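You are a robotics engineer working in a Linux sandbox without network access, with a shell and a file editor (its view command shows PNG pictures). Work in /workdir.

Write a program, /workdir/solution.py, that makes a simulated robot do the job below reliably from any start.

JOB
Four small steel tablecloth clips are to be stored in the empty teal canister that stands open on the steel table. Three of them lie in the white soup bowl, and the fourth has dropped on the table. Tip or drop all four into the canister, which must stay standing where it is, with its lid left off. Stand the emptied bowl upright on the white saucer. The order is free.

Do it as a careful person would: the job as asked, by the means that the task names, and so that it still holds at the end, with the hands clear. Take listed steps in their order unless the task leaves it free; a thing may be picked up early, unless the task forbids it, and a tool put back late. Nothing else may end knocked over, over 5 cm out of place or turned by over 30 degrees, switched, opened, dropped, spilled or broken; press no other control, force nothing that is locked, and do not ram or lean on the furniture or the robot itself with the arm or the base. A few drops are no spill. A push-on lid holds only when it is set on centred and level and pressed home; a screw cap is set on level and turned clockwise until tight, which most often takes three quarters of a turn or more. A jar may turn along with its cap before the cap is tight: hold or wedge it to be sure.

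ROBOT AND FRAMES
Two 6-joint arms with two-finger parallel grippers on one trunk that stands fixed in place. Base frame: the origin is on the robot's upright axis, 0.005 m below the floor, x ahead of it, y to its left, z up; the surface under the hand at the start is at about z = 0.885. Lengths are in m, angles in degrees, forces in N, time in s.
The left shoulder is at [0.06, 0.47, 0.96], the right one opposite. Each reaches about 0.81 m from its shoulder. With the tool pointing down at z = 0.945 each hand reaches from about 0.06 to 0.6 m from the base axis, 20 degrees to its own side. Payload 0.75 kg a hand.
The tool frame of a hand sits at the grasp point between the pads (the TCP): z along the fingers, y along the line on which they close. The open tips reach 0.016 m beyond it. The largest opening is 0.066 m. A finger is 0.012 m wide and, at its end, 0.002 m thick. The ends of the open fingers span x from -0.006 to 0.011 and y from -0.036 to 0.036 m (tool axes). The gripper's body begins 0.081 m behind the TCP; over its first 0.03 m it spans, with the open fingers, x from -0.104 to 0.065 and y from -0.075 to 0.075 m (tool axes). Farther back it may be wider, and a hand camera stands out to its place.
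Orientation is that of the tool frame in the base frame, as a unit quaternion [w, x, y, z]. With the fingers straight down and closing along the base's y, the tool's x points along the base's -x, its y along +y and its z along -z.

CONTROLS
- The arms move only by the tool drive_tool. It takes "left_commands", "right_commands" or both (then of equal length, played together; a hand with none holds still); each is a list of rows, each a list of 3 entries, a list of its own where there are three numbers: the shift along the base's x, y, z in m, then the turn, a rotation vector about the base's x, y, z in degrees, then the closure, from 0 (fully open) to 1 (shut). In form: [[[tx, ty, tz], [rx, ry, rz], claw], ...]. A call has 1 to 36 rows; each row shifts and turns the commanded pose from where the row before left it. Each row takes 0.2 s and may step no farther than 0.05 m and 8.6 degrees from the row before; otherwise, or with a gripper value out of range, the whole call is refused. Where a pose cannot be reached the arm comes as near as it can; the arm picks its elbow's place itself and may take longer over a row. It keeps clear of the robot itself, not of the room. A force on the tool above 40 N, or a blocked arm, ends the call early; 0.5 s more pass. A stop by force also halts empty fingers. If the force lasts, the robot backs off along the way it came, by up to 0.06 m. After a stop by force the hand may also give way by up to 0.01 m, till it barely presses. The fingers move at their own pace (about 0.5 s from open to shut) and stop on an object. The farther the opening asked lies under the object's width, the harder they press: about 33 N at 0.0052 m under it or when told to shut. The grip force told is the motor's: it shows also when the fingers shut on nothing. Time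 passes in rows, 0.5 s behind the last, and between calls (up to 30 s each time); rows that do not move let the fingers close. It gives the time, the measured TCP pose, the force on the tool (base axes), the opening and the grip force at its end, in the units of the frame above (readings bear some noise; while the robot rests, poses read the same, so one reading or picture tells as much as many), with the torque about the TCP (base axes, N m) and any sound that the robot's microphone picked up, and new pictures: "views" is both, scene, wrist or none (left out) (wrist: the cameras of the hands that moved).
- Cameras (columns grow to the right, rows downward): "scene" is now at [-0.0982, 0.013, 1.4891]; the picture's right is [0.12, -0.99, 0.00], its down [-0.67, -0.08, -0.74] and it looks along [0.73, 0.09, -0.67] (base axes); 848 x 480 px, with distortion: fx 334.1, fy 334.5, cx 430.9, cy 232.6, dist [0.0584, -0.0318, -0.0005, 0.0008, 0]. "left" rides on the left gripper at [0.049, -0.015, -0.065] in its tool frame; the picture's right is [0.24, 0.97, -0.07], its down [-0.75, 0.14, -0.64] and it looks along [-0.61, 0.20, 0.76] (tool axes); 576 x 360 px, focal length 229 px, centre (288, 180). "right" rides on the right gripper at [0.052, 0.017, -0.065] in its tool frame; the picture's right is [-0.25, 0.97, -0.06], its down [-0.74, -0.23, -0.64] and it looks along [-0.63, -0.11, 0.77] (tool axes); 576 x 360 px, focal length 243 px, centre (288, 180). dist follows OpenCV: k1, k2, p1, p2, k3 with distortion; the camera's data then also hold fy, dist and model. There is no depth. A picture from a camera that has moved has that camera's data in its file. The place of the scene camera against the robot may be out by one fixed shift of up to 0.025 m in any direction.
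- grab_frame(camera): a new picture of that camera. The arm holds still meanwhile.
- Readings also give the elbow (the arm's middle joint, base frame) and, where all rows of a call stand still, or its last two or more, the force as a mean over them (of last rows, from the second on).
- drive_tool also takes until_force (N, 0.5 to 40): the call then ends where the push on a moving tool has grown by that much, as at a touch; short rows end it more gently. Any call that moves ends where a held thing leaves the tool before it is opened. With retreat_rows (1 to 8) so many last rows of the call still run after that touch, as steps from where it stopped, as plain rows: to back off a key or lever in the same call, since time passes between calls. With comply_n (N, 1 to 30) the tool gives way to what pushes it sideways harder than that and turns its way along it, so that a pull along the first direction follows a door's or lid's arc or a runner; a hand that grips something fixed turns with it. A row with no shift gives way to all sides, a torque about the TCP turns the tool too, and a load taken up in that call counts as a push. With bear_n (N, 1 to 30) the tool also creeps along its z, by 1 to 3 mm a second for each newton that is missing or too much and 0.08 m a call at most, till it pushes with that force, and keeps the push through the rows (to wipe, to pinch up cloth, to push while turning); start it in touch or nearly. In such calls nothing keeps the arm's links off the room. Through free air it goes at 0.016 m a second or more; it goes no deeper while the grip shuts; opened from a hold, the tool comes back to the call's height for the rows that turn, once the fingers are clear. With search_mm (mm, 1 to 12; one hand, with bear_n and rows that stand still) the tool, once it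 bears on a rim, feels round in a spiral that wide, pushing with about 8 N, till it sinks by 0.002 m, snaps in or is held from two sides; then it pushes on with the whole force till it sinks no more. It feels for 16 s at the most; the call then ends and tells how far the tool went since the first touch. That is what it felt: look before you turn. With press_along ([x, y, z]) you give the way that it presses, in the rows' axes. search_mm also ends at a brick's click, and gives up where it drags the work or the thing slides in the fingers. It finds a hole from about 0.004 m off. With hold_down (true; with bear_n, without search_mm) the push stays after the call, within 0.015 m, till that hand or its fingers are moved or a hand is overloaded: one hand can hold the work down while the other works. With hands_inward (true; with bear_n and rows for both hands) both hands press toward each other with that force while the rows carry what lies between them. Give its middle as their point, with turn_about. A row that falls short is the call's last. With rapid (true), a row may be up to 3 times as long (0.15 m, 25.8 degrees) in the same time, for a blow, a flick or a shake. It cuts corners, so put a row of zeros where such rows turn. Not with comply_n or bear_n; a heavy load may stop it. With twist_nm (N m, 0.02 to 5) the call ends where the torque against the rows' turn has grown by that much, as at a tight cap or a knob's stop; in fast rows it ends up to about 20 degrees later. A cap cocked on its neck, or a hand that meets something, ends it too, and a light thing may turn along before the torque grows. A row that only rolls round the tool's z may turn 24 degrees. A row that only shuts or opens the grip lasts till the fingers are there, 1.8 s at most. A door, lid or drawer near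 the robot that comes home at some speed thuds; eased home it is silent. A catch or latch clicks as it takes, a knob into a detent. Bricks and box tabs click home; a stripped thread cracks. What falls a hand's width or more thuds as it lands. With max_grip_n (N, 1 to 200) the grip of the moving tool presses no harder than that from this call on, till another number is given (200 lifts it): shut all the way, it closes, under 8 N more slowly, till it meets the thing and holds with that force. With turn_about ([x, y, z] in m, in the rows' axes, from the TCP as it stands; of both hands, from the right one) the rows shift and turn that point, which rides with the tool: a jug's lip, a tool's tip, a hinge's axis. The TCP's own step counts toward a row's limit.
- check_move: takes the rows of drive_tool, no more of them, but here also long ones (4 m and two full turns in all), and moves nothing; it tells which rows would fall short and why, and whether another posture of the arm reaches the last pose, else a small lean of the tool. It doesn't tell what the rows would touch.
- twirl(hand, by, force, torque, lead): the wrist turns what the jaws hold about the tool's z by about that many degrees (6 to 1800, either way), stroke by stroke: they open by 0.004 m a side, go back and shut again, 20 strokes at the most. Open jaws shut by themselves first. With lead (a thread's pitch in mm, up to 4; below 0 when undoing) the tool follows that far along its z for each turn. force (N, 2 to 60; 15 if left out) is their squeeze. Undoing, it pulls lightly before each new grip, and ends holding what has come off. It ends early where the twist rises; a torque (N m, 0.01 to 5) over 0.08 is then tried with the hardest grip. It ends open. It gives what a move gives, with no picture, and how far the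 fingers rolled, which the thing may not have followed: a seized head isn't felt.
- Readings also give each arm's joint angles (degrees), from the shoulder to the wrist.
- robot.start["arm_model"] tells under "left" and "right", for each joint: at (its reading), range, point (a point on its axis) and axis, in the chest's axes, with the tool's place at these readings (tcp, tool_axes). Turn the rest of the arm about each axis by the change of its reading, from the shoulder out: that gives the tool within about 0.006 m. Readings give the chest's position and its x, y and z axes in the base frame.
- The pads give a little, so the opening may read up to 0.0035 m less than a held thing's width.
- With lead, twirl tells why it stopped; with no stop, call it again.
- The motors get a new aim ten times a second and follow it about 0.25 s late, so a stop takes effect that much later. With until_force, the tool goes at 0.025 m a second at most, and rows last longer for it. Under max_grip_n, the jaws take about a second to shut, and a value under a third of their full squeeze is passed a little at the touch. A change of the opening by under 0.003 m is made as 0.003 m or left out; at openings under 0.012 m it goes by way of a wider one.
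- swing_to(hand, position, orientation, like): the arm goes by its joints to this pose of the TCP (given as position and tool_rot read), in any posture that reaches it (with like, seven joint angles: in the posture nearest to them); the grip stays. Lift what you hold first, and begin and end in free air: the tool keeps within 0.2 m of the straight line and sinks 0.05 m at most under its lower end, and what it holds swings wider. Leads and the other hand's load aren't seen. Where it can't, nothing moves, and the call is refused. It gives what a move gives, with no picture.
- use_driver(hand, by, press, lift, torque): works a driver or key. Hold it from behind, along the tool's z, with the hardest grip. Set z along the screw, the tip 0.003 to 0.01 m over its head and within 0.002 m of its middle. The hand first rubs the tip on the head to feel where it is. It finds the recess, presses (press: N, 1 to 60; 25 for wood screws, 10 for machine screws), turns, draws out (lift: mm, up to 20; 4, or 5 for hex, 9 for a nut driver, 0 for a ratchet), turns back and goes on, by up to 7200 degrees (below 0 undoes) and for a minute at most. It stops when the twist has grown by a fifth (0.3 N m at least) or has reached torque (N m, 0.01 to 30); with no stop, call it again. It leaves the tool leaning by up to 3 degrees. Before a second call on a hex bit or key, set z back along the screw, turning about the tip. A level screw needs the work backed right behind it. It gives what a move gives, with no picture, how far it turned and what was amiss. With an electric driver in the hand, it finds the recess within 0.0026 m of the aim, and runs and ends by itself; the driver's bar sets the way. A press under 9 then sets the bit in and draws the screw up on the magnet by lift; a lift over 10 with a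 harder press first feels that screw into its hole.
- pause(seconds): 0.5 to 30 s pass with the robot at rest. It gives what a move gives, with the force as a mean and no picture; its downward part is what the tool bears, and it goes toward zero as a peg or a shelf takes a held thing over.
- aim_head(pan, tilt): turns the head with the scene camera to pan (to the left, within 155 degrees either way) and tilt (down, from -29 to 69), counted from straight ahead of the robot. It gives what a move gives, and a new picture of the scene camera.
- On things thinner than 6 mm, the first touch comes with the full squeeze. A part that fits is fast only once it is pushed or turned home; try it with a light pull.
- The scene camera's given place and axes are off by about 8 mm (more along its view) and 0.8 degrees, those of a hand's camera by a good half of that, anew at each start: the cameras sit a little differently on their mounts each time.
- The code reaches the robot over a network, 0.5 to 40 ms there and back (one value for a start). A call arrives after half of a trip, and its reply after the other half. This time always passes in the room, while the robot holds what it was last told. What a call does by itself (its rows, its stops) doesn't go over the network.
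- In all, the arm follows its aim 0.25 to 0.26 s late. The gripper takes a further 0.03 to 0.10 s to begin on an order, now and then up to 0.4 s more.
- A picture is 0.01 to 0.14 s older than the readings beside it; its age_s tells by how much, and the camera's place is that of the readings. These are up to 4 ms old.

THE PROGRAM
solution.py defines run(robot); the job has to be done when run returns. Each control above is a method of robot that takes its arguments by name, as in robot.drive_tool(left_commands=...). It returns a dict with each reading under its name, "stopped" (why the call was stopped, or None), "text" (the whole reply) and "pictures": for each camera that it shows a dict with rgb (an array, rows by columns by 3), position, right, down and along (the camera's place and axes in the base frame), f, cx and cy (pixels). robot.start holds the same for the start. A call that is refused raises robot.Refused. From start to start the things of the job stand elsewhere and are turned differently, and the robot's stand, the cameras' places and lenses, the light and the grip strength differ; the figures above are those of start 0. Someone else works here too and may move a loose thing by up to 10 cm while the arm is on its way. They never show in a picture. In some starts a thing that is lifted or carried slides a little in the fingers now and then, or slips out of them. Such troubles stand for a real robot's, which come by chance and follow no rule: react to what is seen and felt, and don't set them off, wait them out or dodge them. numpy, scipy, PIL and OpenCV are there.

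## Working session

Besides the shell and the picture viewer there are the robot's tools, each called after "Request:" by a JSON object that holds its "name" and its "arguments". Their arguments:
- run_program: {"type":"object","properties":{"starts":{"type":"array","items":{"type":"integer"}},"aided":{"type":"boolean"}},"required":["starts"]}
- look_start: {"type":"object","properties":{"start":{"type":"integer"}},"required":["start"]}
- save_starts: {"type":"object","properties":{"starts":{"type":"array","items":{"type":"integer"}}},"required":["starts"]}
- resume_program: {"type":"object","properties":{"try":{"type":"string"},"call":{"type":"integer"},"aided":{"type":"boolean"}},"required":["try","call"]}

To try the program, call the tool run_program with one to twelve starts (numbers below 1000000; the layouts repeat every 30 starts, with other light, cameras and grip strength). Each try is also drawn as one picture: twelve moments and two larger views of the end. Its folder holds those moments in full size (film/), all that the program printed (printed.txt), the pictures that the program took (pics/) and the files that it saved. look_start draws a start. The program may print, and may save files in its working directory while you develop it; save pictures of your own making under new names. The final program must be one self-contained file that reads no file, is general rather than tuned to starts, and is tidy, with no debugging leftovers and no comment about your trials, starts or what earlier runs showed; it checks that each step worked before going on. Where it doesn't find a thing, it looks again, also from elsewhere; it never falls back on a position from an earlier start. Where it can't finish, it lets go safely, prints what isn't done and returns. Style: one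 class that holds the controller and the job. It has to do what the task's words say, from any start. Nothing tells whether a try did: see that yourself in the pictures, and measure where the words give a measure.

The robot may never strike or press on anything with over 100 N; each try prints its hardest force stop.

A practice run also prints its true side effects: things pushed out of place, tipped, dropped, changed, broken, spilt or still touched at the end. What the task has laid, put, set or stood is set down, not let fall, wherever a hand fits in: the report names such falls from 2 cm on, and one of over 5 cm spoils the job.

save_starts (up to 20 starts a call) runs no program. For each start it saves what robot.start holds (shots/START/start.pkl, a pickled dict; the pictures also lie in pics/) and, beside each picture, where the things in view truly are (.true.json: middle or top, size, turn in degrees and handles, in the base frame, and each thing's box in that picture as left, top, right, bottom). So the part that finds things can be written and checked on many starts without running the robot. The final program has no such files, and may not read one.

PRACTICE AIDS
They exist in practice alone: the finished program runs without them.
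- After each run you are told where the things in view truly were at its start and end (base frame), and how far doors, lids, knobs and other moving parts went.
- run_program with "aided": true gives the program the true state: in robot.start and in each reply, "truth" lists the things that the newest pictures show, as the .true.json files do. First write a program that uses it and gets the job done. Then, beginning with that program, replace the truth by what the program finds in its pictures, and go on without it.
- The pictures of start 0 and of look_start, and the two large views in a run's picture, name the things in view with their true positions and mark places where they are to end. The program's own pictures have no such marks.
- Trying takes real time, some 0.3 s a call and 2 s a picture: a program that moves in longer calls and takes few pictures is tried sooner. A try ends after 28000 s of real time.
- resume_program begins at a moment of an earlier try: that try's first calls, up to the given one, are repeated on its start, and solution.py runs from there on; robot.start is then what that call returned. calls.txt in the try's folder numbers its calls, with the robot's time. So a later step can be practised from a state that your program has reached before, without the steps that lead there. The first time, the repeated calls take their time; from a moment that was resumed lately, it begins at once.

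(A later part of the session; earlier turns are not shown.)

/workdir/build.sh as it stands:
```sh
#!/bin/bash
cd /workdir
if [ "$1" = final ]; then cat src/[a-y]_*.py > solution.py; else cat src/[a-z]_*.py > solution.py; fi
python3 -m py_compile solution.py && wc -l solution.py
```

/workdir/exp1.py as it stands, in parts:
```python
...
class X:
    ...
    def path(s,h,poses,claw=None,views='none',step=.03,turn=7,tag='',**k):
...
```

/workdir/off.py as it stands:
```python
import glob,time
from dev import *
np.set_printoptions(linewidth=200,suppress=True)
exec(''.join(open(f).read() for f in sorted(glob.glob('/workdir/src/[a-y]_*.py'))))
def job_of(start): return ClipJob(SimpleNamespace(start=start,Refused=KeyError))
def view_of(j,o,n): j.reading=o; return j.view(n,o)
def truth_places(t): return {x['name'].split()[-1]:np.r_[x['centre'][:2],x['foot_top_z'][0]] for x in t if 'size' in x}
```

View /workdir/v/c.png

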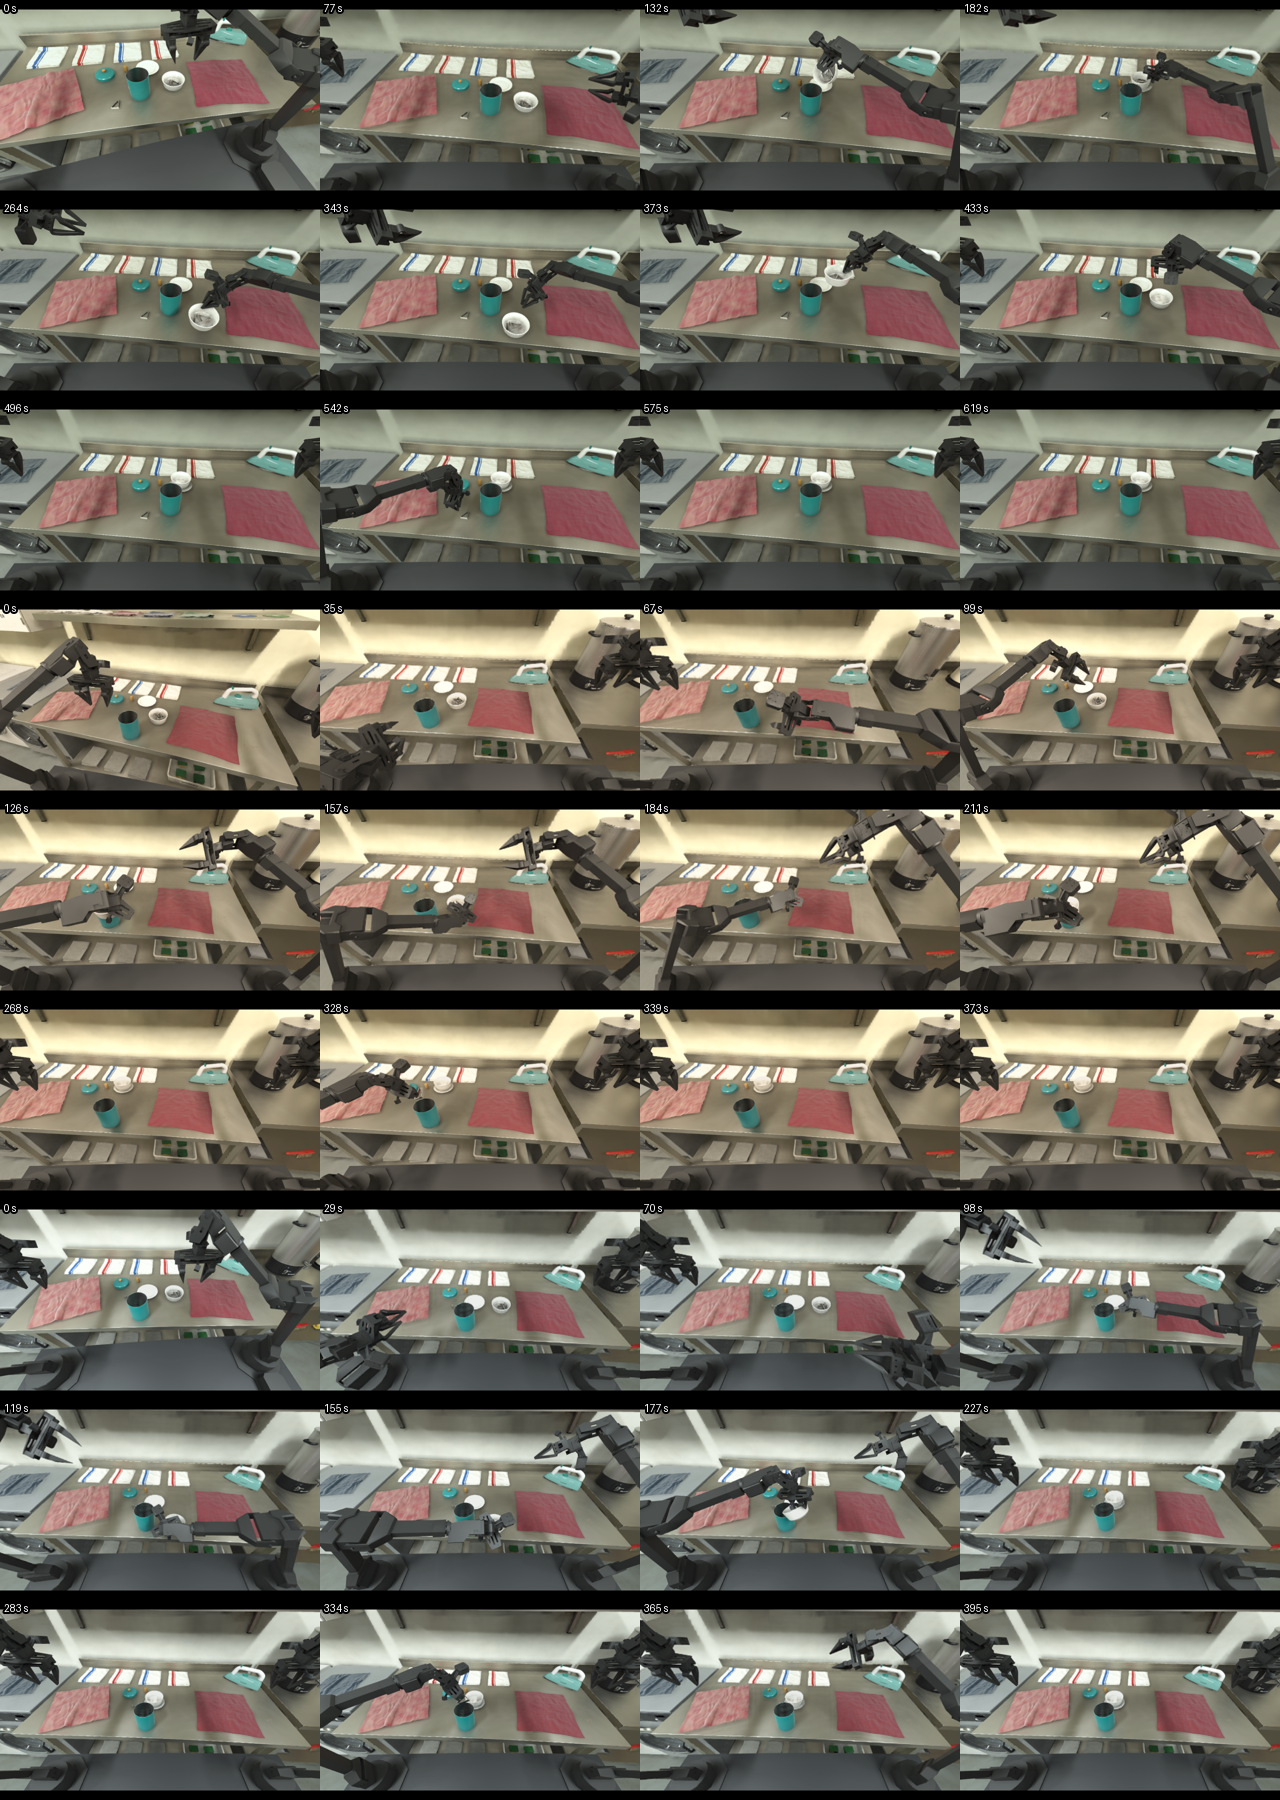

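Request:
{"name": "run_program", "arguments": {"starts": [132,133,134,135,136,137,138,139,140,141,142,143]}}

```text
start 132: the program ran to its end; ended at 367 s after 184 calls; force stops 0; side effects: none; picture: runs/032_start132/film.png
truly, at the start (base frame, m): tablecloth clip middle [0.485, 0.019, 0.915], turned -135.0 degrees; canister middle [0.402, 0.195, 0.95], turned -69.0 degrees; tablecloth clip middle [0.501, 0.059, 0.912], turned -28.0 degrees; tablecloth clip middle [0.474, 0.048, 0.898], turned 67.0 degrees; tablecloth clip middle [0.463, 0.308, 0.89], turned -122.0 degrees; soup bowl middle [0.48, 0.048, 0.912], turned -89.0 degrees; saucer middle [0.635, 0.173, 0.891], turned 9.0 degrees; napkin middle [0.488, -0.242, 0.883], its own corners [[0.316, -0.042, 0.885], [0.293, -0.405, 0.884], [0.652, -0.434, 0.884], [0.675, -0.072, 0.884]], 100% lying open
truly, at the end (base frame, m): tablecloth clip middle [0.401, 0.208, 0.894], turned -145.0 degrees; canister middle [0.403, 0.196, 0.95], turned -69.0 degrees; tablecloth clip middle [0.416, 0.176, 0.892], turned -150.0 degrees; tablecloth clip middle [0.413, 0.216, 0.908], turned 25.0 degrees; tablecloth clip middle [0.383, 0.196, 0.905], turned 87.0 degrees; soup bowl middle [0.636, 0.172, 0.921], turned -110.0 degrees; saucer middle [0.635, 0.173, 0.891], turned 9.0 degrees; lid middle [0.616, 0.43, 0.905], turned -89.0 degrees; napkin middle [0.488, -0.242, 0.883], its own corners [[0.316, -0.042, 0.885], [0.293, -0.405, 0.884], [0.652, -0.434, 0.884], [0.675, -0.072, 0.884]], 100% lying open; stained napkin middle [0.478, 0.727, 0.884], its own corners [[0.251, 0.827, 0.884], [0.372, 0.503, 0.884], [0.705, 0.625, 0.884], [0.583, 0.956, 0.885]], 99% lying open
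Trying again: something has been moved
The bowl stands empty on the saucer, and no clip is to be seen on the table.

start 133: the program ran to its end; ended at 409 s after 206 calls; force stops 0; side effects: none; picture: runs/032_start133/film.png
truly, at the start (base frame, m): tablecloth clip middle [0.468, -0.171, 0.9], turned -148.0 degrees; canister middle [0.32, -0.021, 0.939], turned -55.0 degrees; tablecloth clip middle [0.494, -0.14, 0.891], turned -60.0 degrees; tablecloth clip middle [0.463, -0.14, 0.887], turned -80.0 degrees; tablecloth clip middle [0.392, 0.262, 0.879], turned 173.0 degrees; soup bowl middle [0.469, -0.14, 0.901], turned -90.0 degrees; saucer middle [0.638, -0.092, 0.88], turned 175.0 degrees; stained napkin middle [0.479, 0.539, 0.873], its own corners [[0.254, 0.642, 0.873], [0.37, 0.316, 0.873], [0.704, 0.432, 0.873], [0.588, 0.765, 0.874]], 99% lying open; napkin middle [0.473, -0.431, 0.872], its own corners [[0.304, -0.228, 0.874], [0.274, -0.591, 0.873], [0.633, -0.626, 0.873], [0.662, -0.264, 0.873]], 100% lying open
truly, at the end (base frame, m): tablecloth clip middle [0.343, -0.043, 0.883], turned -87.0 degrees; canister middle [0.32, -0.021, 0.939], turned -55.0 degrees; tablecloth clip middle [0.311, -0.007, 0.883], turned -138.0 degrees; tablecloth clip middle [0.306, -0.036, 0.891], turned -178.0 degrees; tablecloth clip middle [0.299, -0.018, 0.902], turned 80.0 degrees; soup bowl middle [0.641, -0.089, 0.91], turned 179.0 degrees; saucer middle [0.638, -0.092, 0.88], turned 175.0 degrees; napkin middle [0.473, -0.431, 0.872], its own corners [[0.304, -0.228, 0.874], [0.274, -0.591, 0.873], [0.633, -0.626, 0.873], [0.662, -0.264, 0.873]], 100% lying open; stained napkin middle [0.479, 0.539, 0.873], its own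 corners [[0.254, 0.642, 0.873], [0.37, 0.316, 0.873], [0.704, 0.432, 0.873], [0.588, 0.765, 0.874]], 99% lying open
truly, parts that move: iron heat dial turns from 0 (shut) to 270 (open) degrees: 0 at the start, 0 to 0 on the way, 0 at the end
Trying again: the clip slipped out of the fingers
The bowl stands empty on the saucer, and no clip is to be seen on the table.

start 134: the program ran to its end; ended at 304 s after 170 calls; force stops 0; side effects: none; picture: runs/032_start134/film.png
truly, at the start (base frame, m): tablecloth clip middle [0.464, -0.274, 0.898], turned -132.0 degrees; canister middle [0.352, -0.031, 0.951], turned -100.0 degrees; tablecloth clip middle [0.474, -0.264, 0.911], turned -89.0 degrees; tablecloth clip middle [0.478, -0.247, 0.898], turned -13.0 degrees; tablecloth clip middle [0.378, 0.159, 0.89], turned -85.0 degrees; soup bowl middle [0.459, -0.258, 0.913], turned -95.0 degrees; saucer middle [0.629, -0.174, 0.892], turned 160.0 degrees; stained napkin middle [0.521, 0.418, 0.885], its own corners [[0.305, 0.539, 0.884], [0.395, 0.204, 0.884], [0.738, 0.295, 0.885], [0.647, 0.636, 0.886]], 99% lying open
truly, at the end (base frame, m): tablecloth clip middle [0.374, -0.056, 0.916], turned -87.0 degrees; canister middle [0.353, -0.031, 0.951], turned -100.0 degrees; tablecloth clip middle [0.341, -0.046, 0.894], turned 152.0 degrees; tablecloth clip middle [0.374, -0.022, 0.896], turned 3.0 degrees; soup bowl middle [0.619, -0.197, 0.922], turned -12.0 degrees; saucer middle [0.622, -0.185, 0.892], turned 161.0 degrees; napkin middle [0.44, -0.548, 0.884], its own corners [[0.288, -0.333, 0.886], [0.23, -0.692, 0.885], [0.585, -0.755, 0.885], [0.642, -0.396, 0.885]], 100% lying open; stained napkin middle [0.521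, 0.418, 0.885], its own corners [[0.305, 0.539, 0.884], [0.395, 0.204, 0.884], [0.738, 0.295, 0.885], [0.647, 0.636, 0.886]], 99% lying open
truly, parts that move: iron heat dial turns from 0 (shut) to 270 (open) degrees: 0 at the start, 0 to 0 on the way, 0 at the end
The bowl stands empty on the saucer, and no clip is to be seen on the table.

start 135: the program ran to its end; ended at 305 s after 153 calls; force stops 0; side effects: none; picture: runs/032_start135/film.png
truly, at the start (base frame, m): tablecloth clip middle [0.539, -0.302, 0.903], turned -100.0 degrees; canister middle [0.451, -0.024, 0.942], turned -153.0 degrees; tablecloth clip middle [0.514, -0.253, 0.913], turned 102.0 degrees; tablecloth clip middle [0.529, -0.288, 0.889], turned 26.0 degrees; tablecloth clip middle [0.439, 0.118, 0.881], turned -109.0 degrees; soup bowl middle [0.535, -0.286, 0.903], turned -85.0 degrees; saucer middle [0.697, -0.18, 0.882], turned 102.0 degrees; stained napkin middle [0.481, 0.391, 0.876], its own corners [[0.248, 0.474, 0.875], [0.393, 0.159, 0.875], [0.716, 0.306, 0.875], [0.569, 0.627, 0.876]], 99% lying open
truly, at the end (base frame, m): canister middle [0.451, -0.023, 0.942], turned -153.0 degrees; soup bowl middle [0.704, -0.184, 0.912], turned -156.0 degrees; saucer middle [0.697, -0.18, 0.882], turned 102.0 degrees; stained napkin middle [0.481, 0.391, 0.876], its own corners [[0.248, 0.474, 0.875], [0.393, 0.159, 0.875], [0.716, 0.306, 0.875], [0.569, 0.627, 0.876]], 99% lying open; napkin middle [0.565, -0.575, 0.875], its own corners [[0.378, -0.389, 0.877], [0.382, -0.752, 0.875], [0.743, -0.754, 0.875], [0.738, -0.391, 0.876]], 100% lying open
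The bowl stands empty on the saucer, and no clip is to be seen on the table.

start 136: the program ran to its end; ended at 286 s after 143 calls; force stops 0; side effects: none; picture: runs/032_start136/film.png
truly, at the start (base frame, m): tablecloth clip middle [0.593, 0.26, 0.919], turned -149.0 degrees; canister middle [0.423, 0.341, 0.954], turned -34.0 degrees; tablecloth clip middle [0.573, 0.26, 0.914], turned -54.0 degrees; tablecloth clip middle [0.58, 0.236, 0.901], turned -149.0 degrees; tablecloth clip middle [0.503, 0.482, 0.893], turned 45.0 degrees; soup bowl middle [0.581, 0.25, 0.915], turned -84.0 degrees; saucer middle [0.734, 0.371, 0.895], turned -7.0 degrees
truly, at the end (base frame, m): tablecloth clip middle [0.418, 0.326, 0.897], turned 147.0 degrees; canister middle [0.423, 0.342, 0.954], turned -34.0 degrees; tablecloth clip middle [0.449, 0.319, 0.904], turned 11.0 degrees; tablecloth clip middle [0.419, 0.367, 0.897], turned 162.0 degrees; tablecloth clip middle [0.415, 0.338, 0.913], turned 167.0 degrees; soup bowl middle [0.737, 0.37, 0.924], turned -136.0 degrees; saucer middle [0.734, 0.371, 0.895], turned -7.0 degrees
The bowl stands empty on the saucer, and no clip is to be seen on the table.

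start 137: the program ran to its end; ended at 607 s after 289 calls; force stops 0; side effects: used soup bowl was dropped, not set down; picture: runs/032_start137/film.png
truly, at the start (base frame, m): tablecloth clip middle [0.53, -0.074, 0.91], turned -120.0 degrees; canister middle [0.43, 0.117, 0.949], turned 147.0 degrees; tablecloth clip middle [0.515, -0.027, 0.92], turned -170.0 degrees; tablecloth clip middle [0.514, -0.051, 0.896], turned 0.0 degrees; tablecloth clip middle [0.344, 0.346, 0.888], turned 61.0 degrees; soup bowl middle [0.519, -0.051, 0.91], turned -83.0 degrees; saucer middle [0.637, 0.124, 0.889], turned -171.0 degrees; stained napkin middle [0.446, 0.624, 0.883], its own corners [[0.21, 0.7, 0.882], [0.364, 0.39, 0.882], [0.683, 0.546, 0.882], [0.526, 0.862, 0.883]], 99% lying open; napkin middle [0.558, -0.339, 0.882], its own corners [[0.366, -0.158, 0.884], [0.381, -0.522, 0.882], [0.741, -0.513, 0.882], [0.726, -0.15, 0.883]], 100% lying open; lid middle [0.614, 0.343, 0.903], turned -83.0 degrees
truly, at the end (base frame, m): canister middle [0.43, 0.117, 0.949], turned 147.0 degrees; tablecloth clip middle [0.177, -0.047, 0.058], turned -72.0 degrees; tablecloth clip middle [0.344, 0.346, 0.888], turned 61.0 degrees; saucer middle [0.637, 0.124, 0.889], turned -171.0 degrees; stained napkin middle [0.446, 0.624, 0.883], its own corners [[0.21, 0.7, 0.882], [0.364, 0.39, 0.882], [0.683, 0.546, 0.882], [0.526, 0.862, 0.883]], 99% lying open; napkin middle [0.558, -0.339, 0.882], its own corners [[0.366, -0.158, 0.884], [0.381, -0.522, 0.882], [0.741, -0.513, 0.882], [0.726, -0.15, 0.883]], 100% lying open
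truly, parts that move: iron heat dial turns from 0 (shut) to 270 (open) degrees: 0 at the start, 0 to 0 on the way, 0 at the end
Trying again: the bowl slipped out of the fingers
Trying again: the bowl is no longer where it stood
Trying again: the bowl is no longer where it stood
Trying again: the bowl is no longer where it stood
Trying again: the bowl is no longer where it stood
Trying again: the bowl is no longer where it stood
Trying again: the bowl is no longer where it stood
Trying again: the bowl is no longer where it stood
Trying again: the bowl is no longer where it stood
Trying again: the bowl is no longer where it stood
Trying again: the bowl is no longer where it stood
Trying again: the bowl is no longer where it stood
Trying again: the bowl is no longer where it stood
Trying again: the bowl is no longer where it stood
Trying again: the bowl is no longer where it stood
Not done: the bowl has not been seen empty.
Not done: the bowl does not stand on the saucer.
Not done: a clip may still lie outside the canister.

start 138: the program ran to its end; ended at 418 s after 238 calls; force stops 0; side effects: none; picture: runs/032_start138/film.png
truly, at the start (base frame, m): tablecloth clip middle [0.574, -0.282, 0.91], turned -103.0 degrees; canister middle [0.435, -0.017, 0.949], turned -164.0 degrees; tablecloth clip middle [0.551, -0.246, 0.922], turned -125.0 degrees; tablecloth clip middle [0.558, -0.267, 0.897], turned 13.0 degrees; tablecloth clip middle [0.35, 0.135, 0.889], turned -30.0 degrees; soup bowl middle [0.558, -0.265, 0.91], turned -84.0 degrees; saucer middle [0.698, -0.172, 0.89], turned -170.0 degrees; stained napkin middle [0.489, 0.411, 0.883], its own corners [[0.253, 0.488, 0.882], [0.406, 0.177, 0.882], [0.725, 0.332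, 0.883], [0.57, 0.649, 0.884]], 99% lying open
truly, at the end (base frame, m): tablecloth clip middle [0.422, -0.039, 0.907], turned -49.0 degrees; canister middle [0.434, -0.019, 0.949], turned -163.0 degrees; tablecloth clip middle [0.469, -0.03, 0.912], turned 123.0 degrees; tablecloth clip middle [0.436, -0.005, 0.893], turned 171.0 degrees; tablecloth clip middle [0.437, -0.036, 0.915], turned 90.0 degrees; soup bowl middle [0.7, -0.17, 0.919], turned -139.0 degrees; saucer middle [0.698, -0.172, 0.89], turned -170.0 degrees; stained napkin middle [0.489, 0.411, 0.883], its own corners [[0.253, 0.488, 0.882], [0.406, 0.177, 0.882], [0.725, 0.332, 0.883], [0.57, 0.649, 0.884]], 99% lying open; napkin middle [0.595, -0.553, 0.882], its own corners [[0.404, -0.371, 0.884], [0.417, -0.735, 0.883], [0.777, -0.728, 0.882], [0.764, -0.365, 0.883]], 100% lying open
Trying again: the bowl has slid or the canister has been moved
Trying again: the bowl has slid or the canister has been moved
The bowl stands empty on the saucer, and no clip is to be seen on the table.

start 139: the program ran to its end; ended at 300 s after 159 calls; force stops 0; side effects: none; picture: runs/032_start139/film.png
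truly, at the start (base frame, m): tablecloth clip middle [0.446, -0.236, 0.899], turned -144.0 degrees; canister middle [0.301, 0.019, 0.939], turned 132.0 degrees; tablecloth clip middle [0.469, -0.203, 0.891], turned -61.0 degrees; tablecloth clip middle [0.44, -0.205, 0.886], turned -95.0 degrees; tablecloth clip middle [0.471, 0.092, 0.878], turned -35.0 degrees; soup bowl middle [0.446, -0.205, 0.9], turned -90.0 degrees; saucer middle [0.566, -0.095, 0.879], turned -90.0 degrees; stained napkin middle [0.45, 0.474, 0.873], its own corners [[0.224, 0.576, 0.872], [0.342, 0.25, 0.872], [0.676, 0.37, 0.872], [0.557, 0.702, 0.873]], 99% lying open
truly, at the end (base frame, m): tablecloth clip middle [0.331, 0.021, 0.896], turned 117.0 degrees; canister middle [0.302, 0.019, 0.939], turned 132.0 degrees; tablecloth clip middle [0.297, 0.005, 0.881], turned -151.0 degrees; soup bowl middle [0.556, -0.093, 0.909], turned -76.0 degrees; saucer middle [0.565, -0.095, 0.879], turned -90.0 degrees; stained napkin middle [0.45, 0.474, 0.873], its own corners [[0.224, 0.576, 0.872], [0.342, 0.25, 0.872], [0.676, 0.37, 0.872], [0.557, 0.702, 0.873]], 99% lying open; napkin middle [0.451, -0.495, 0.872], its own corners [[0.281, -0.294, 0.874], [0.254, -0.657, 0.872], [0.613, -0.689, 0.872], [0.64, -0.327, 0.873]], 100% lying open
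truly, parts that move: iron heat dial turns from 0 (shut) to 270 (open) degrees: 0 at the start, 0 to 0 on the way, 0 at the end
The bowl stands empty on the saucer, and no clip is to be seen on the table.

start 140: the program ran to its end; ended at 331 s after 182 calls; force stops 0; side effects: none; picture: runs/032_start140/film.png
truly, at the start (base frame, m): tablecloth clip middle [0.46, -0.135, 0.903], turned -123.0 degrees; canister middle [0.37, 0.085, 0.938], turned -16.0 degrees; tablecloth clip middle [0.488, -0.115, 0.899], turned -61.0 degrees; tablecloth clip middle [0.459, -0.118, 0.886], turned 148.0 degrees; tablecloth clip middle [0.449, 0.293, 0.878], turned 30.0 degrees; soup bowl middle [0.465, -0.118, 0.9], turned -93.0 degrees; saucer middle [0.635, -0.099, 0.879], turned 83.0 degrees; stained napkin middle [0.51, 0.56, 0.872], its own corners [[0.291, 0.675, 0.872], [0.389, 0.343, 0.872], [0.73, 0.442, 0.872], [0.63, 0.781, 0.873]], 99% lying open
truly, at the end (base frame, m): tablecloth clip middle [0.378, 0.05, 0.882], turned -128.0 degrees; canister middle [0.369, 0.085, 0.938], turned -16.0 degrees; tablecloth clip middle [0.358, 0.095, 0.882], turned -22.0 degrees; tablecloth clip middle [0.353, 0.114, 0.902], turned 102.0 degrees; tablecloth clip middle [0.378, 0.067, 0.897], turned -85.0 degrees; soup bowl middle [0.637, -0.098, 0.909], turned -31.0 degrees; saucer middle [0.635, -0.099, 0.879], turned 83.0 degrees; napkin middle [0.454, -0.408, 0.871], its own corners [[0.295, -0.197, 0.873], [0.247, -0.557, 0.872], [0.604, -0.611, 0.872], [0.652, -0.251, 0.872]], 100% lying open; stained napkin middle [0.51, 0.56, 0.872], its own corners [[0.291, 0.675, 0.872], [0.389, 0.343, 0.872], [0.73, 0.442, 0.872], [0.63,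 0.781, 0.873]], 99% lying open
The bowl stands empty on the saucer, and no clip is to be seen on the table.

start 141: the program ran to its end; ended at 289 s after 151 calls; force stops 0; side effects: none; picture: runs/032_start141/film.png
truly, at the start (base frame, m): tablecloth clip middle [0.448, -0.2, 0.911], turned -161.0 degrees; canister middle [0.35, 0.004, 0.952], turned -55.0 degrees; tablecloth clip middle [0.436, -0.198, 0.902], turned -64.0 degrees; tablecloth clip middle [0.43, -0.206, 0.899], turned -57.0 degrees; tablecloth clip middle [0.419, 0.22, 0.891], turned 21.0 degrees; soup bowl middle [0.436, -0.205, 0.913], turned -91.0 degrees; saucer middle [0.599, -0.094, 0.892], turned -85.0 degrees; stained napkin middle [0.453, 0.474, 0.886], its own corners [[0.229, 0.58, 0.885], [0.341, 0.252, 0.885], [0.677, 0.365, 0.885], [0.565, 0.699, 0.886]], 99% lying open
truly, at the end (base frame, m): canister middle [0.349, 0.004, 0.952], turned -55.0 degrees; soup bowl middle [0.601, -0.091, 0.922], turned -116.0 degrees; saucer middle [0.599, -0.094, 0.892], turned -85.0 degrees; napkin middle [0.436, -0.496, 0.885], its own corners [[0.269, -0.291, 0.887], [0.236, -0.653, 0.885], [0.594, -0.693, 0.885], [0.628, -0.331, 0.886]], 100% lying open; stained napkin middle [0.453, 0.474, 0.886], its own corners [[0.229, 0.58, 0.885], [0.341, 0.252, 0.885], [0.677, 0.365, 0.885], [0.565, 0.699, 0.886]], 99% lying open
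The bowl stands empty on the saucer, and no clip is to be seen on the table.

start 142: the program ran to its end; ended at 365 s after 193 calls; force stops 0; side effects: none; picture: runs/032_start142/film.png
truly, at the start (base frame, m): tablecloth clip middle [0.542, -0.265, 0.913], turned 89.0 degrees; canister middle [0.435, -0.111, 0.952], turned -179.0 degrees; tablecloth clip middle [0.533, -0.247, 0.924], turned -102.0 degrees; tablecloth clip middle [0.546, -0.269, 0.9], turned -144.0 degrees; tablecloth clip middle [0.444, 0.054, 0.892], turned -119.0 degrees; soup bowl middle [0.546, -0.265, 0.914], turned -83.0 degrees; saucer middle [0.683, -0.162, 0.893], turned 11.0 degrees; stained napkin middle [0.473, 0.41, 0.886], its own corners [[0.237, 0.486, 0.885], [0.392, 0.176, 0.885], [0.71, 0.332, 0.886], [0.554, 0.648, 0.887]], 99% lying open
truly, at the end (base frame, m): canister middle [0.435, -0.11, 0.952], turned -179.0 degrees; tablecloth clip middle [0.43, -0.144, 0.896], turned -152.0 degrees; tablecloth clip middle [0.442, -0.115, 0.894], turned 162.0 degrees; soup bowl middle [0.688, -0.157, 0.923], turned -144.0 degrees; saucer middle [0.683, -0.162, 0.893], turned 11.0 degrees; stained napkin middle [0.473, 0.41, 0.886], its own corners [[0.237, 0.486, 0.885], [0.392, 0.176, 0.885], [0.71, 0.332, 0.886], [0.554, 0.648, 0.887]], 99% lying open; napkin middle [0.584, -0.553, 0.885], its own corners [[0.392, -0.372, 0.887], [0.406, -0.735, 0.886], [0.767, -0.727, 0.886], [0.752, -0.364, 0.886]], 100% lying open
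The bowl stands empty on the saucer, and no clip is to be seen on the table.

start 143: the program ran to its end; ended at 302 s after 156 calls; force stops 0; side effects: none; picture: runs/032_start143/film.png
truly, at the start (base frame, m): tablecloth clip middle [0.491, -0.171, 0.884], turned -127.0 degrees; canister middle [0.37, 0.101, 0.938], turned 111.0 degrees; tablecloth clip middle [0.483, -0.141, 0.896], turned -89.0 degrees; tablecloth clip middle [0.502, -0.143, 0.884], turned -7.0 degrees; tablecloth clip middle [0.492, 0.257, 0.876], turned 136.0 degrees; soup bowl middle [0.486, -0.15, 0.899], turned -94.0 degrees; saucer middle [0.637, -0.095, 0.878], turned -5.0 degrees; stained napkin middle [0.535, 0.527, 0.871], its own corners [[0.316, 0.644, 0.871], [0.413, 0.311, 0.871], [0.754, 0.408, 0.871], [0.656, 0.747, 0.872]], 99% lying open; napkin middle [0.473, -0.44, 0.871], its own corners [[0.316, -0.228, 0.872], [0.266, -0.588, 0.871], [0.622, -0.644, 0.871], [0.672, -0.284, 0.871]], 100% lying open
truly, at the end (base frame, m): tablecloth clip middle [0.367, 0.127, 0.908], turned 97.0 degrees; canister middle [0.37, 0.101, 0.938], turned 111.0 degrees; tablecloth clip middle [0.375, 0.082, 0.88], turned 21.0 degrees; tablecloth clip middle [0.371, 0.1, 0.882], turned -177.0 degrees; tablecloth clip middle [0.346, 0.082, 0.892], turned -178.0 degrees; soup bowl middle [0.642, -0.098, 0.908], turned 178.0 degrees; saucer middle [0.637, -0.095, 0.878], turned -5.0 degrees; napkin middle [0.473, -0.44, 0.871], its own corners [[0.316, -0.228, 0.872], [0.266, -0.588, 0.871], [0.622, -0.644, 0.871], [0.672, -0.284, 0.871]], 100% lying open; stained napkin middle [0.535, 0.527, 0.871], its own corners [[0.316, 0.644, 0.871], [0.413, 0.311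, 0.871], [0.754, 0.408, 0.871], [0.656, 0.747, 0.872]], 99% lying open
truly, parts that move: iron heat dial turns from 0 (shut) to 270 (open) degrees: 0 at the start, 0 to 0 on the way, 0 at the end
The bowl stands empty on the saucer, and no clip is to be seen on the table.
```

View /workdir/runs/032_start137/film.png

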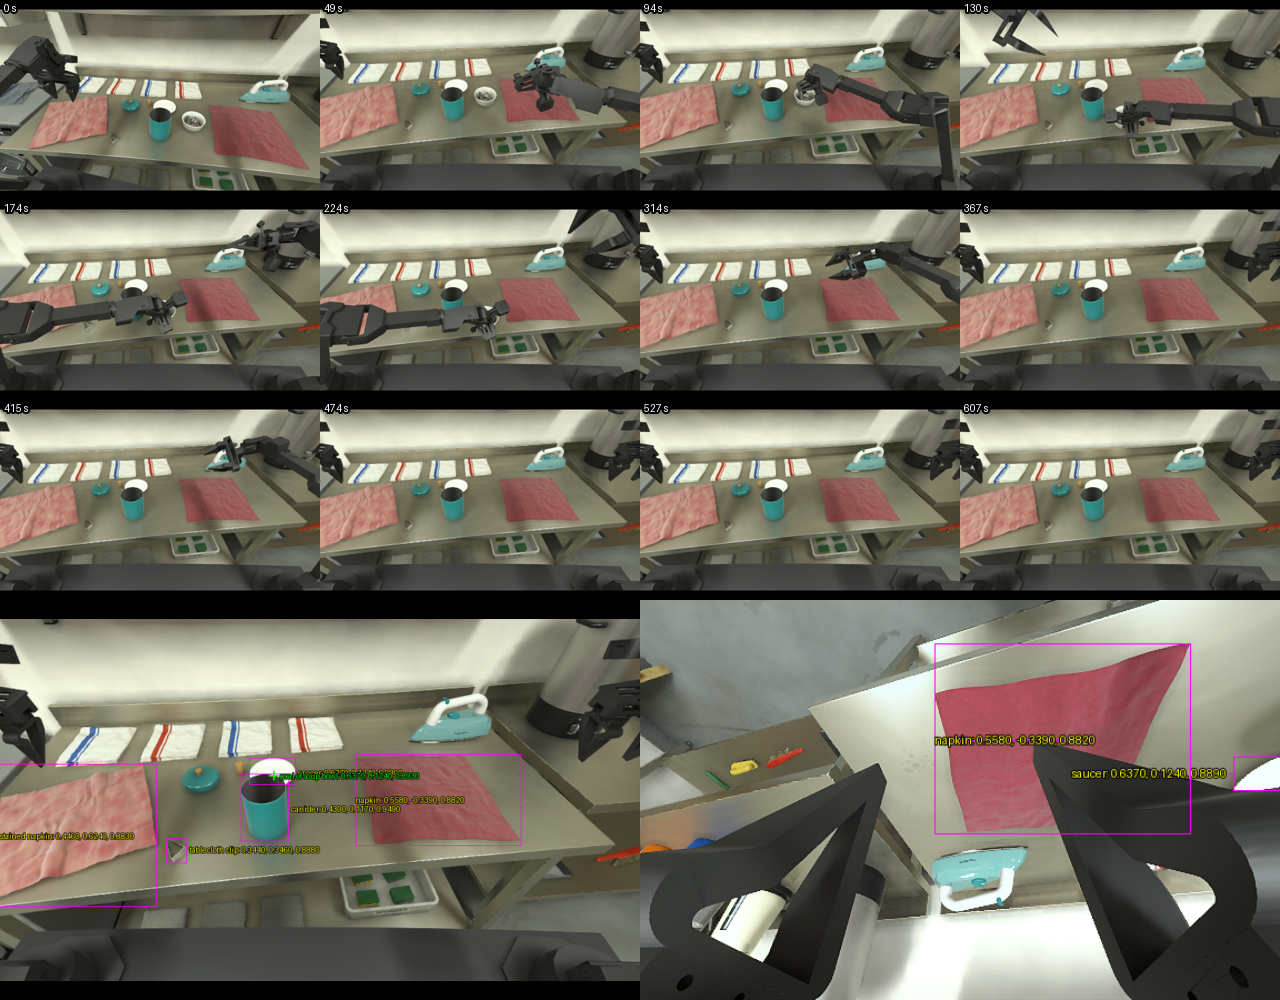

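```bash
cd /workdir && sed -n 40,90p runs/032_start137/calls.txt | cut -c1-200; ls runs/032_start137 runs/032_start137/film; ls runs/032_start137/pics | grep png | sed -n 15,50p | tr '\n' ' '; cat src/z_dev.py; cat rp.py; cat sheet.py hold.py
```

```text
40 93.5 s drive_tool
41 93.5 s grab_frame
42 93.6 s grab_frame
43 99.8 s drive_tool
44 100.8 s drive_tool
45 103.9 s drive_tool
46 105.2 s drive_tool
47 109.2 s drive_tool
48 109.3 s grab_frame
49 109.3 s grab_frame
50 111.3 s drive_tool
51 111.4 s grab_frame
52 111.4 s grab_frame
53 113.6 s drive_tool
54 115.0 s drive_tool
55 116.7 s drive_tool
56 118.7 s drive_tool
57 118.8 s grab_frame
58 118.8 s grab_frame
59 118.9 s grab_frame
60 122.3 s drive_tool
61 122.4 s grab_frame
62 122.5 s grab_frame
63 122.5 s grab_frame
64 124.7 s drive_tool
65 127.0 s drive_tool
66 129.6 s drive_tool
67 130.9 s drive_tool
68 132.3 s drive_tool
69 133.4 s drive_tool
70 136.6 s drive_tool
71 139.6 s drive_tool
72 143.5 s drive_tool
73 144.9 s drive_tool
74 144.9 s grab_frame
75 148.7 s drive_tool
76 148.7 s grab_frame
77 148.8 s grab_frame
78 152.6 s drive_tool
79 158.0 s drive_tool
80 159.6 s drive_tool
81 164.4 s drive_tool
82 164.4 s grab_frame
83 164.5 s grab_frame
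84 166.5 s drive_tool
85 166.5 s grab_frame
86 166.6 s grab_frame
87 168.8 s drive_tool
88 170.1 s drive_tool
89 172.0 s drive_tool
90 174.2 s drive_tool
runs/032_start137:
calls.txt
film
film.png
pics
printed.txt
solution.py

runs/032_start137/film:
00_0s.png
01_49s.png
02_94s.png
03_130s.png
04_174s.png
05_224s.png
06_314s.png
07_367s.png
08_415s.png
09_474s.png
10_527s.png
11_607s.png
036_right.png 040_right.png 043_right.png 045_scene.png 048_scene.png 052_right.png 053_scene.png 061_scene.png 062_left.png 064_scene.png 065_left.png 071_scene.png 072_left.png 073_right.png 075_scene.png 076_left.png 077_right.png 091_scene.png 093_right.png 094_scene.png 100_scene.png 101_right.png 103_scene.png 104_right.png 109_scene.png 110_left.png 111_right.png 113_scene.png 114_left.png 115_right.png 128_scene.png 130_right.png 131_scene.png 137_scene.png 138_right.png 141_scene.png 

import pickle, time, traceback, copy
class Spy:
    def __init__(s, robot):
        s.r = robot; s.start = robot.start; s.Refused = robot.Refused; s.log = [dict(robot.start)]; s.job = None
        s.out = open('trace.txt', 'w')
    def say(s, *a):
        print('[%d]' % (len(s.log) - 1), *a, file=s.out, flush=True)
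    def __getattr__(s, name):
        def call(**k):
            o = getattr(s.r, name)(**k); j = s.job
            e = dict(o); e['call'] = name; e['args'] = k
            e['stack'] = [f.name for f in traceback.extract_stack() if hasattr(ClipJob, f.name)]
            e['state'] = copy.deepcopy({a: getattr(j, a) for a in ('errors', 'hands', 'table', 'places', 'held', 'opening', 'trend', 'leads', 'bowl_full', 'table_clip_stored', 'pours', 'prying_due', 'bowl_stood', 'handovers')})
            s.log.append(e)
            odd = [l for l in o['text'].split('\n') if l.startswith('heard') or 'reach' in l]
            if o.get('stopped') or odd: s.say('   !', o.get('stopped'), odd)
            return o
        return call
def brief(x):
    if isinstance(x, np.ndarray): return str(np.round(x, 3).tolist()) if x.size < 8 else 'arr%s' % (x.shape,)
    if isinstance(x, (float, np.floating)): return '%.4f' % x
    if isinstance(x, SimpleNamespace):
        return x.name if hasattr(x, 'picture') else '<' + ' '.join(k + '=' + brief(v) for k, v in vars(x).items() if k in ('hand', 'foot', 'support', 'in_view', 'score', 'face', 'yaw')) + '>'
    if isinstance(x, (list, tuple)): return '[' + ','.join(map(brief, x)) + ']'
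    if isinstance(x, dict): return '{' + ','.join(k + ':' + brief(v) for k, v in x.items()) + '}'
    return str(x)
def main(job, spy):
    job.run()
def run(robot):
    spy = Spy(robot); job = spy.job = ClipJob(spy)
    def wrap(name):
        f = getattr(job, name)
        def g(*a, **k):
            t = time.process_time()
            if name in loud: spy.say('>', name)
            try: r = f(*a, **k)
            except Exception as e:
                spy.say('  X', name, repr(e)); raise
            if name == 'drive':
                if len(a[1]): spy.say('    drive', spy.log[-1]['stack'][-3], a[0], 'err', np.round((job.tool(a[0])[0] - forward(a[0], a[1][-1])[0]) * 1000, 1), np.round(job.joints(a[0]) - a[1][-1], 1), 'h %.3f' % (job.tool(a[0])[0][2] - job.table), 'gap', job.gap(a[0]), 'F %.0f' % np.linalg.norm(job.reading[a[0] + '_ft_force']))
            elif name == 'fit':
                if job.hands: spy.say('   fit', a[0], brief(a[1]), brief(r))
            elif name == 'grip': spy.say('   grip', a, job.gap(a[0]), job.reading[a[0] + '_grasp_force'])
            elif name == 'fit_clip':
                if r.score > .15: spy.say('   clip', brief(r))
            elif name not in loud: spy.say('  ', name, brief(r), '%.1fs' % (time.process_time() - t))
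            return r
        setattr(job, name, g)
    loud = 'get_bearings take_bowl pour stand_bowl pinch drop_clip let_go give_up hand_over confirm_clip loosen_clips take_clip'.split()
    for n in loud + 'drive fit grip calibrate follow check_hold hold_is_poor look_into search_table fit_clip plan_bowl plan_pinch'.split(): wrap(n)
    try: main(job, spy)
    except Exception: spy.say(traceback.format_exc()); print(traceback.format_exc()[-700:])
    finally: pickle.dump(spy.log, open('log.pkl', 'wb'))
from off import *
import pickle,sys,copy,warnings
warnings.simplefilter('ignore')
def logof(r):
    log=pickle.load(open(glob.glob(f'runs/{r}/log.pkl')[0],'rb'))
    if 'left' not in (log[0].get('pictures') or {}):
        first=pickle.load(open(sorted(glob.glob('runs/*_'+r.split('_')[1]+'/log.pkl'))[0],'rb'));log[0]['first']=first[0]
    return log
def at(log,i):
    j=job_of(log[0].get('first',log[0]));j.__dict__.update(copy.deepcopy(log[i]['state']));j.reading=log[i];return j
def vw(j,log,i):
    r=j.reading;k=i
    while log[k].get('call')=='grab_frame':k-=1
    j.reading=log[k];v=j.view(log[i]['args']['camera'],log[i]);j.reading=r;return v
def frames(log,a,b): return [i for i in range(a,b+1) if log[i].get('call')=='grab_frame']
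def crop(j,v,p3,half=.06,n=200):
    cam=j.camera(v);im=v.picture['rgb'][...,::-1].copy();p=project(cam,p3);r=half*cam.lens['f']/np.linalg.norm(cam.position-p3);z=n/2/r
    M=np.array([[z,0,n/2-z*p[0]],[0,z,n/2-z*p[1]]]);im=cv2.warpAffine(im,M,(n,n),flags=cv2.INTER_CUBIC)
    return im,lambda P:(project(cam,P)*z+M[:,2]).round().astype(np.int32)
def drawclip(j,v,c):
    im,pr=crop(j,v,c.middle)
    for s in(-1,1): cv2.polylines(im,[pr(c.middle+c.size*(CLIP_CORNERS+s*CLIP_WIDTH/2*UP)@c.axes.T)],False,(0,0,255),1)
    return im
def showmap(m,p=None,r=40,n=200):
    e=m.edges;hsv=np.uint8(np.dstack([np.angle(e)%(2*np.pi)/np.pi*90,0*e.real+255,np.abs(e)*255]));im=cv2.cvtColor(hsv,cv2.COLOR_HSV2BGR);im[m.worth==0]=70
    if p is None: return im[::-1,::-1].copy()
    a,b=((p-MAP_CELLS[0,0])[:2]/MAP_STEP).astype(int)
    return cv2.resize(np.pad(im,((r,r),(r,r),(0,0)))[a:a+2*r,b:b+2*r][::-1,::-1],(n,n),interpolation=cv2.INTER_NEAREST)
def rect(j,v,p,half=.06,n=200):
    g=np.linspace(half,-half,n);P=grid(p[0]+g,p[1]+g,[j.table+.0065]).reshape(n,n,3)
    return cv2.remap(v.picture['rgb'][...,::-1].copy(),project(j.camera(v),P).astype(np.float32),None,cv2.INTER_CUBIC)
def jac(h,q):
    t,a=forward(h,q+np.vstack([np.eye(6)*.01,np.zeros(6)]))
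    return np.c_[(t[:6]-t[6]),np.radians(twist_between(np.repeat(a[6:],6,0),a[:6]))].T/np.radians(.01)
def scat(x,y,c=None,title='',n=230):
    im=np.full((n,n,3),255,np.uint8);x=np.array(x);y=np.array(y);X=(x-x.min())/np.ptp(x)*(n-30)+15;Y=n-15-(y-y.min())/np.ptp(y)*(n-45)
    for k,(a,b) in enumerate(zip(X,Y)): cv2.circle(im,(int(a),int(b)),2,[(255,0,0),(0,0,255),(0,160,0),(0,0,0)][int(c[k])] if c is not None else (255,0,0),-1)
    cv2.putText(im,f'{title}',(2,10),0,.38,(0,0,0));cv2.putText(im,f'x {x.min():.2f}..{x.max():.2f} y {y.min():.2f}..{y.max():.2f}',(2,22),0,.38,(0,0,0));cv2.rectangle(im,(0,0),(n-1,n-1),(128,)*3);return im
from rp import *
log=logof(sys.argv[1]);ims=[]
for i in frames(log,int(sys.argv[2]),int(sys.argv[3])):
    n=log[i]['args']['camera'];im=log[i]['pictures'][n]['rgb'][...,::-1].copy()
    if n=='scene': im=im[60:360,200:680].copy()
    im=cv2.resize(im,(480,300));cv2.putText(im,f'[{i}] {n}',(2,12),0,.45,(0,0,255));ims.append(im)
ims+=[ims[0]*0]*(-len(ims)%3)
cv2.imwrite('v/a.png',np.vstack([np.hstack(ims[k:k+3]) for k in range(0,len(ims),3)]))
from rp import *
ims=[]
for r in sys.argv[1:]:
    log=logof(r);n=0
    for i,e in enumerate(log):
        st=e.get('state')
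        if not(st and st['held'] and st['held'].name=='bowl'): continue
        if e.get('call')=='grab_frame' and e['args']['camera']=='scene' and n<6:
            j=at(log,i);k=i;n+=1
            while log[k].get('call')=='grab_frame':k-=1
            j.reading=log[k];h=j.held;tcp,tool=j.tool(h.hand);fr=frames(log,i,i+1);h2=log[fr[-1]+1]['state']['held'] or h
            row=[]
            for m in fr:
                im,pr=crop(j,vw(j,log,m),tcp+tool@h.middle,.1,220)
                for x,c in((h,(0,255,0)),(h2,(0,0,255))):
                    for p in pr(tcp+(x.foot+ring(.062,.055,40)@x.axes.T)@tool.T): cv2.circle(im,tuple(map(int,p)),1,c,-1)
                row.append(im)
            cv2.putText(row[0],f'{r[9:]} [{i}] {j.gap(h.hand)}',(2,12),0,.45,(255,0,0))
            ims.append(np.hstack(row+[row[0]*0]*(2-len(row))))
ims+=[ims[0]*0]*(-len(ims)%3)
cv2.imwrite('v/a.png',np.vstack([np.hstack(ims[k:k+3]) for k in range(0,len(ims),3)]))
```

```bash
cd /workdir && cat > sh2.py <<'E'
import sys,glob,cv2,numpy as np,os
r,a,b=sys.argv[1],int(sys.argv[2]),int(sys.argv[3]);cams=sys.argv[4:] or ['scene']
ims=[]
for f in sorted(glob.glob(f'runs/{r}/pics/*.png')):
    n,c=os.path.basename(f)[:-4].split('_')
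    if a<=int(n)<=b and c in cams:
        im=cv2.imread(f)
        if c=='scene': im=im[80:380,200:680]
        im=cv2.resize(im,(400,250));cv2.putText(im,n+c,(2,12),0,.45,(0,0,255));ims.append(im)
ims+=[ims[0]*0]*(-len(ims)%4)
cv2.imwrite('v/a.png',np.vstack([np.hstack(ims[k:k+4]) for k in range(0,len(ims),4)]))
E
python3 sh2.py 032_start137 70 190 scene; sed -n 90,150p runs/032_start137/calls.txt | tr '\n' ';' | sed 's/drive_tool/D/g;s/grab_frame/G/g'
```

```text
90 174.2 s D;91 174.2 s G;92 174.3 s G;93 174.3 s G;94 177.4 s D;95 177.5 s G;96 177.5 s G;97 177.6 s G;98 180.6 s D;99 182.8 s D;100 184.1 s D;101 185.5 s D;102 186.8 s D;103 188.2 s D;104 191.3 s D;105 196.5 s D;106 201.1 s D;107 202.5 s D;108 202.5 s G;109 206.5 s D;110 206.5 s G;111 206.6 s G;112 210.4 s D;113 215.2 s D;114 216.6 s D;115 221.4 s D;116 221.4 s G;117 221.5 s G;118 223.5 s D;119 224.4 s D;120 224.4 s G;121 224.5 s G;122 226.7 s D;123 228.0 s D;124 230.0 s D;125 231.9 s D;126 232.0 s G;127 232.0 s G;128 232.1 s G;129 234.0 s D;130 235.3 s D;131 239.9 s D;132 244.9 s D;133 246.4 s D;134 246.5 s G;135 251.2 s D;136 251.2 s G;137 254.2 s D;138 254.2 s G;139 259.1 s D;140 262.1 s D;141 262.1 s G;142 265.7 s D;143 265.8 s G;144 270.2 s D;145 271.6 s G;146 276.2 s D;147 276.3 s G;148 280.3 s D;149 280.3 s G;150 283.9 s D;
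```

View /workdir/v/a.png

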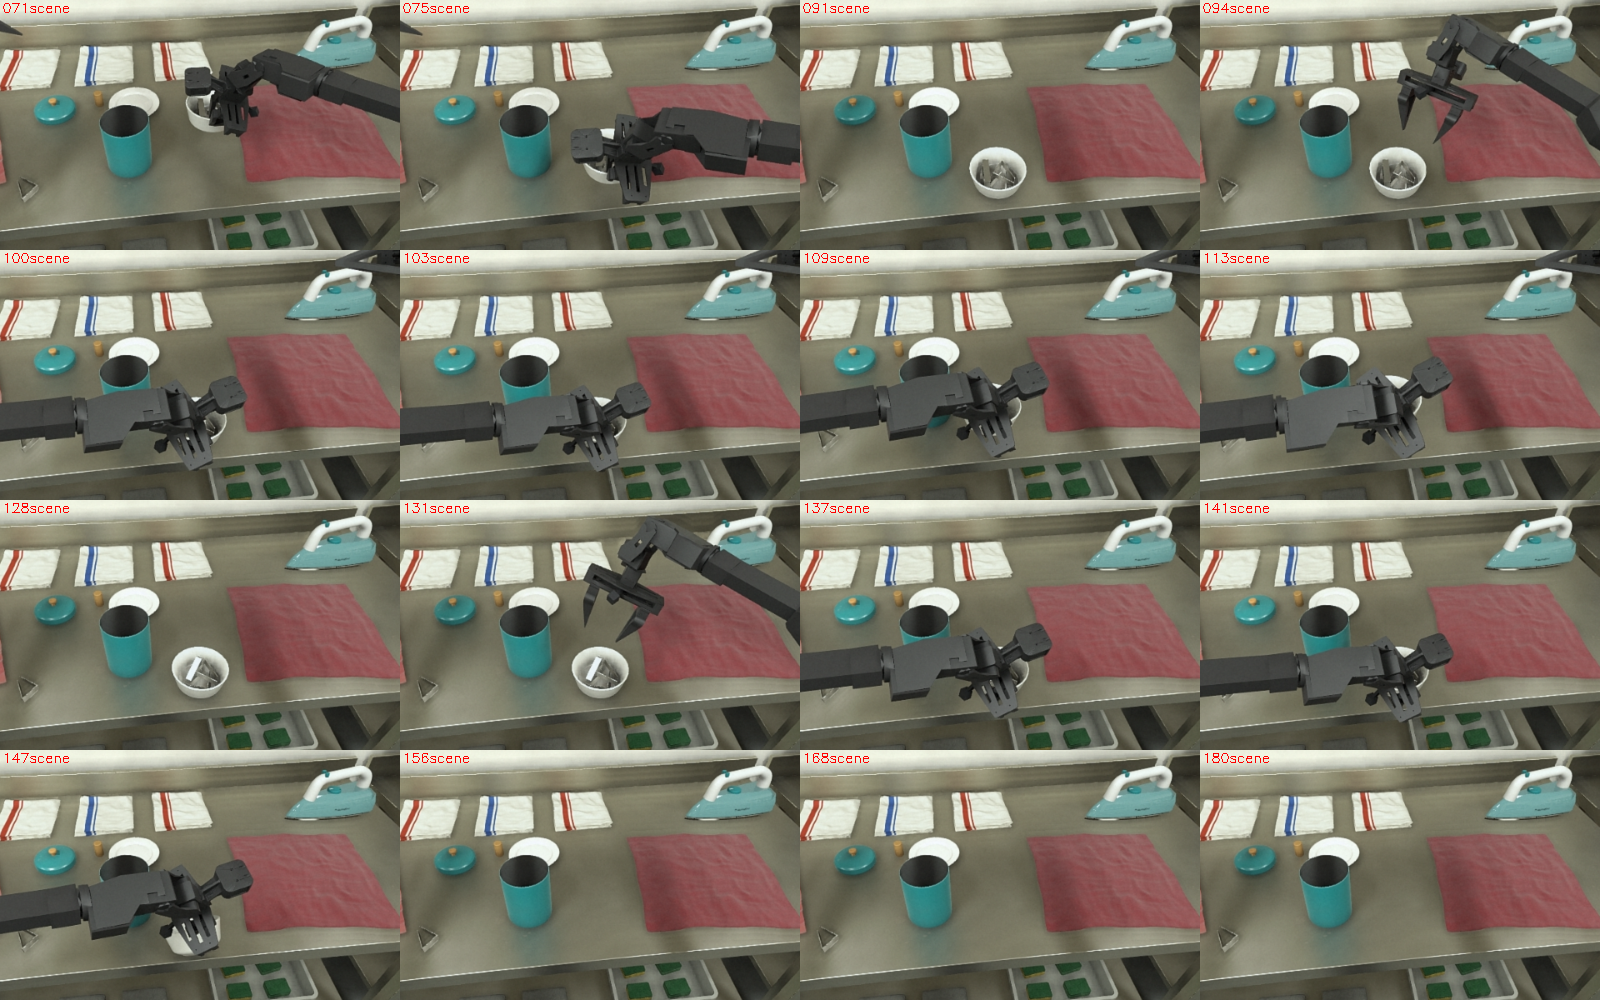

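```bash
cd /workdir && python3 - <<'E'
import cv2,numpy as np,glob
ims=[]
for n in (72,73,76,77,110,111,114,115,130,142,148,149):
    f=glob.glob(f'runs/032_start137/pics/{n:03d}_*.png')[0];im=cv2.resize(cv2.imread(f),(480,300));cv2.putText(im,f.split('/')[-1],(2,12),0,.45,(0,0,255));ims.append(im)
cv2.imwrite('v/a.png',np.vstack([np.hstack(ims[k:k+4]) for k in range(0,len(ims),4)]))
E
./build.sh
```

```text
1563 solution.py
```

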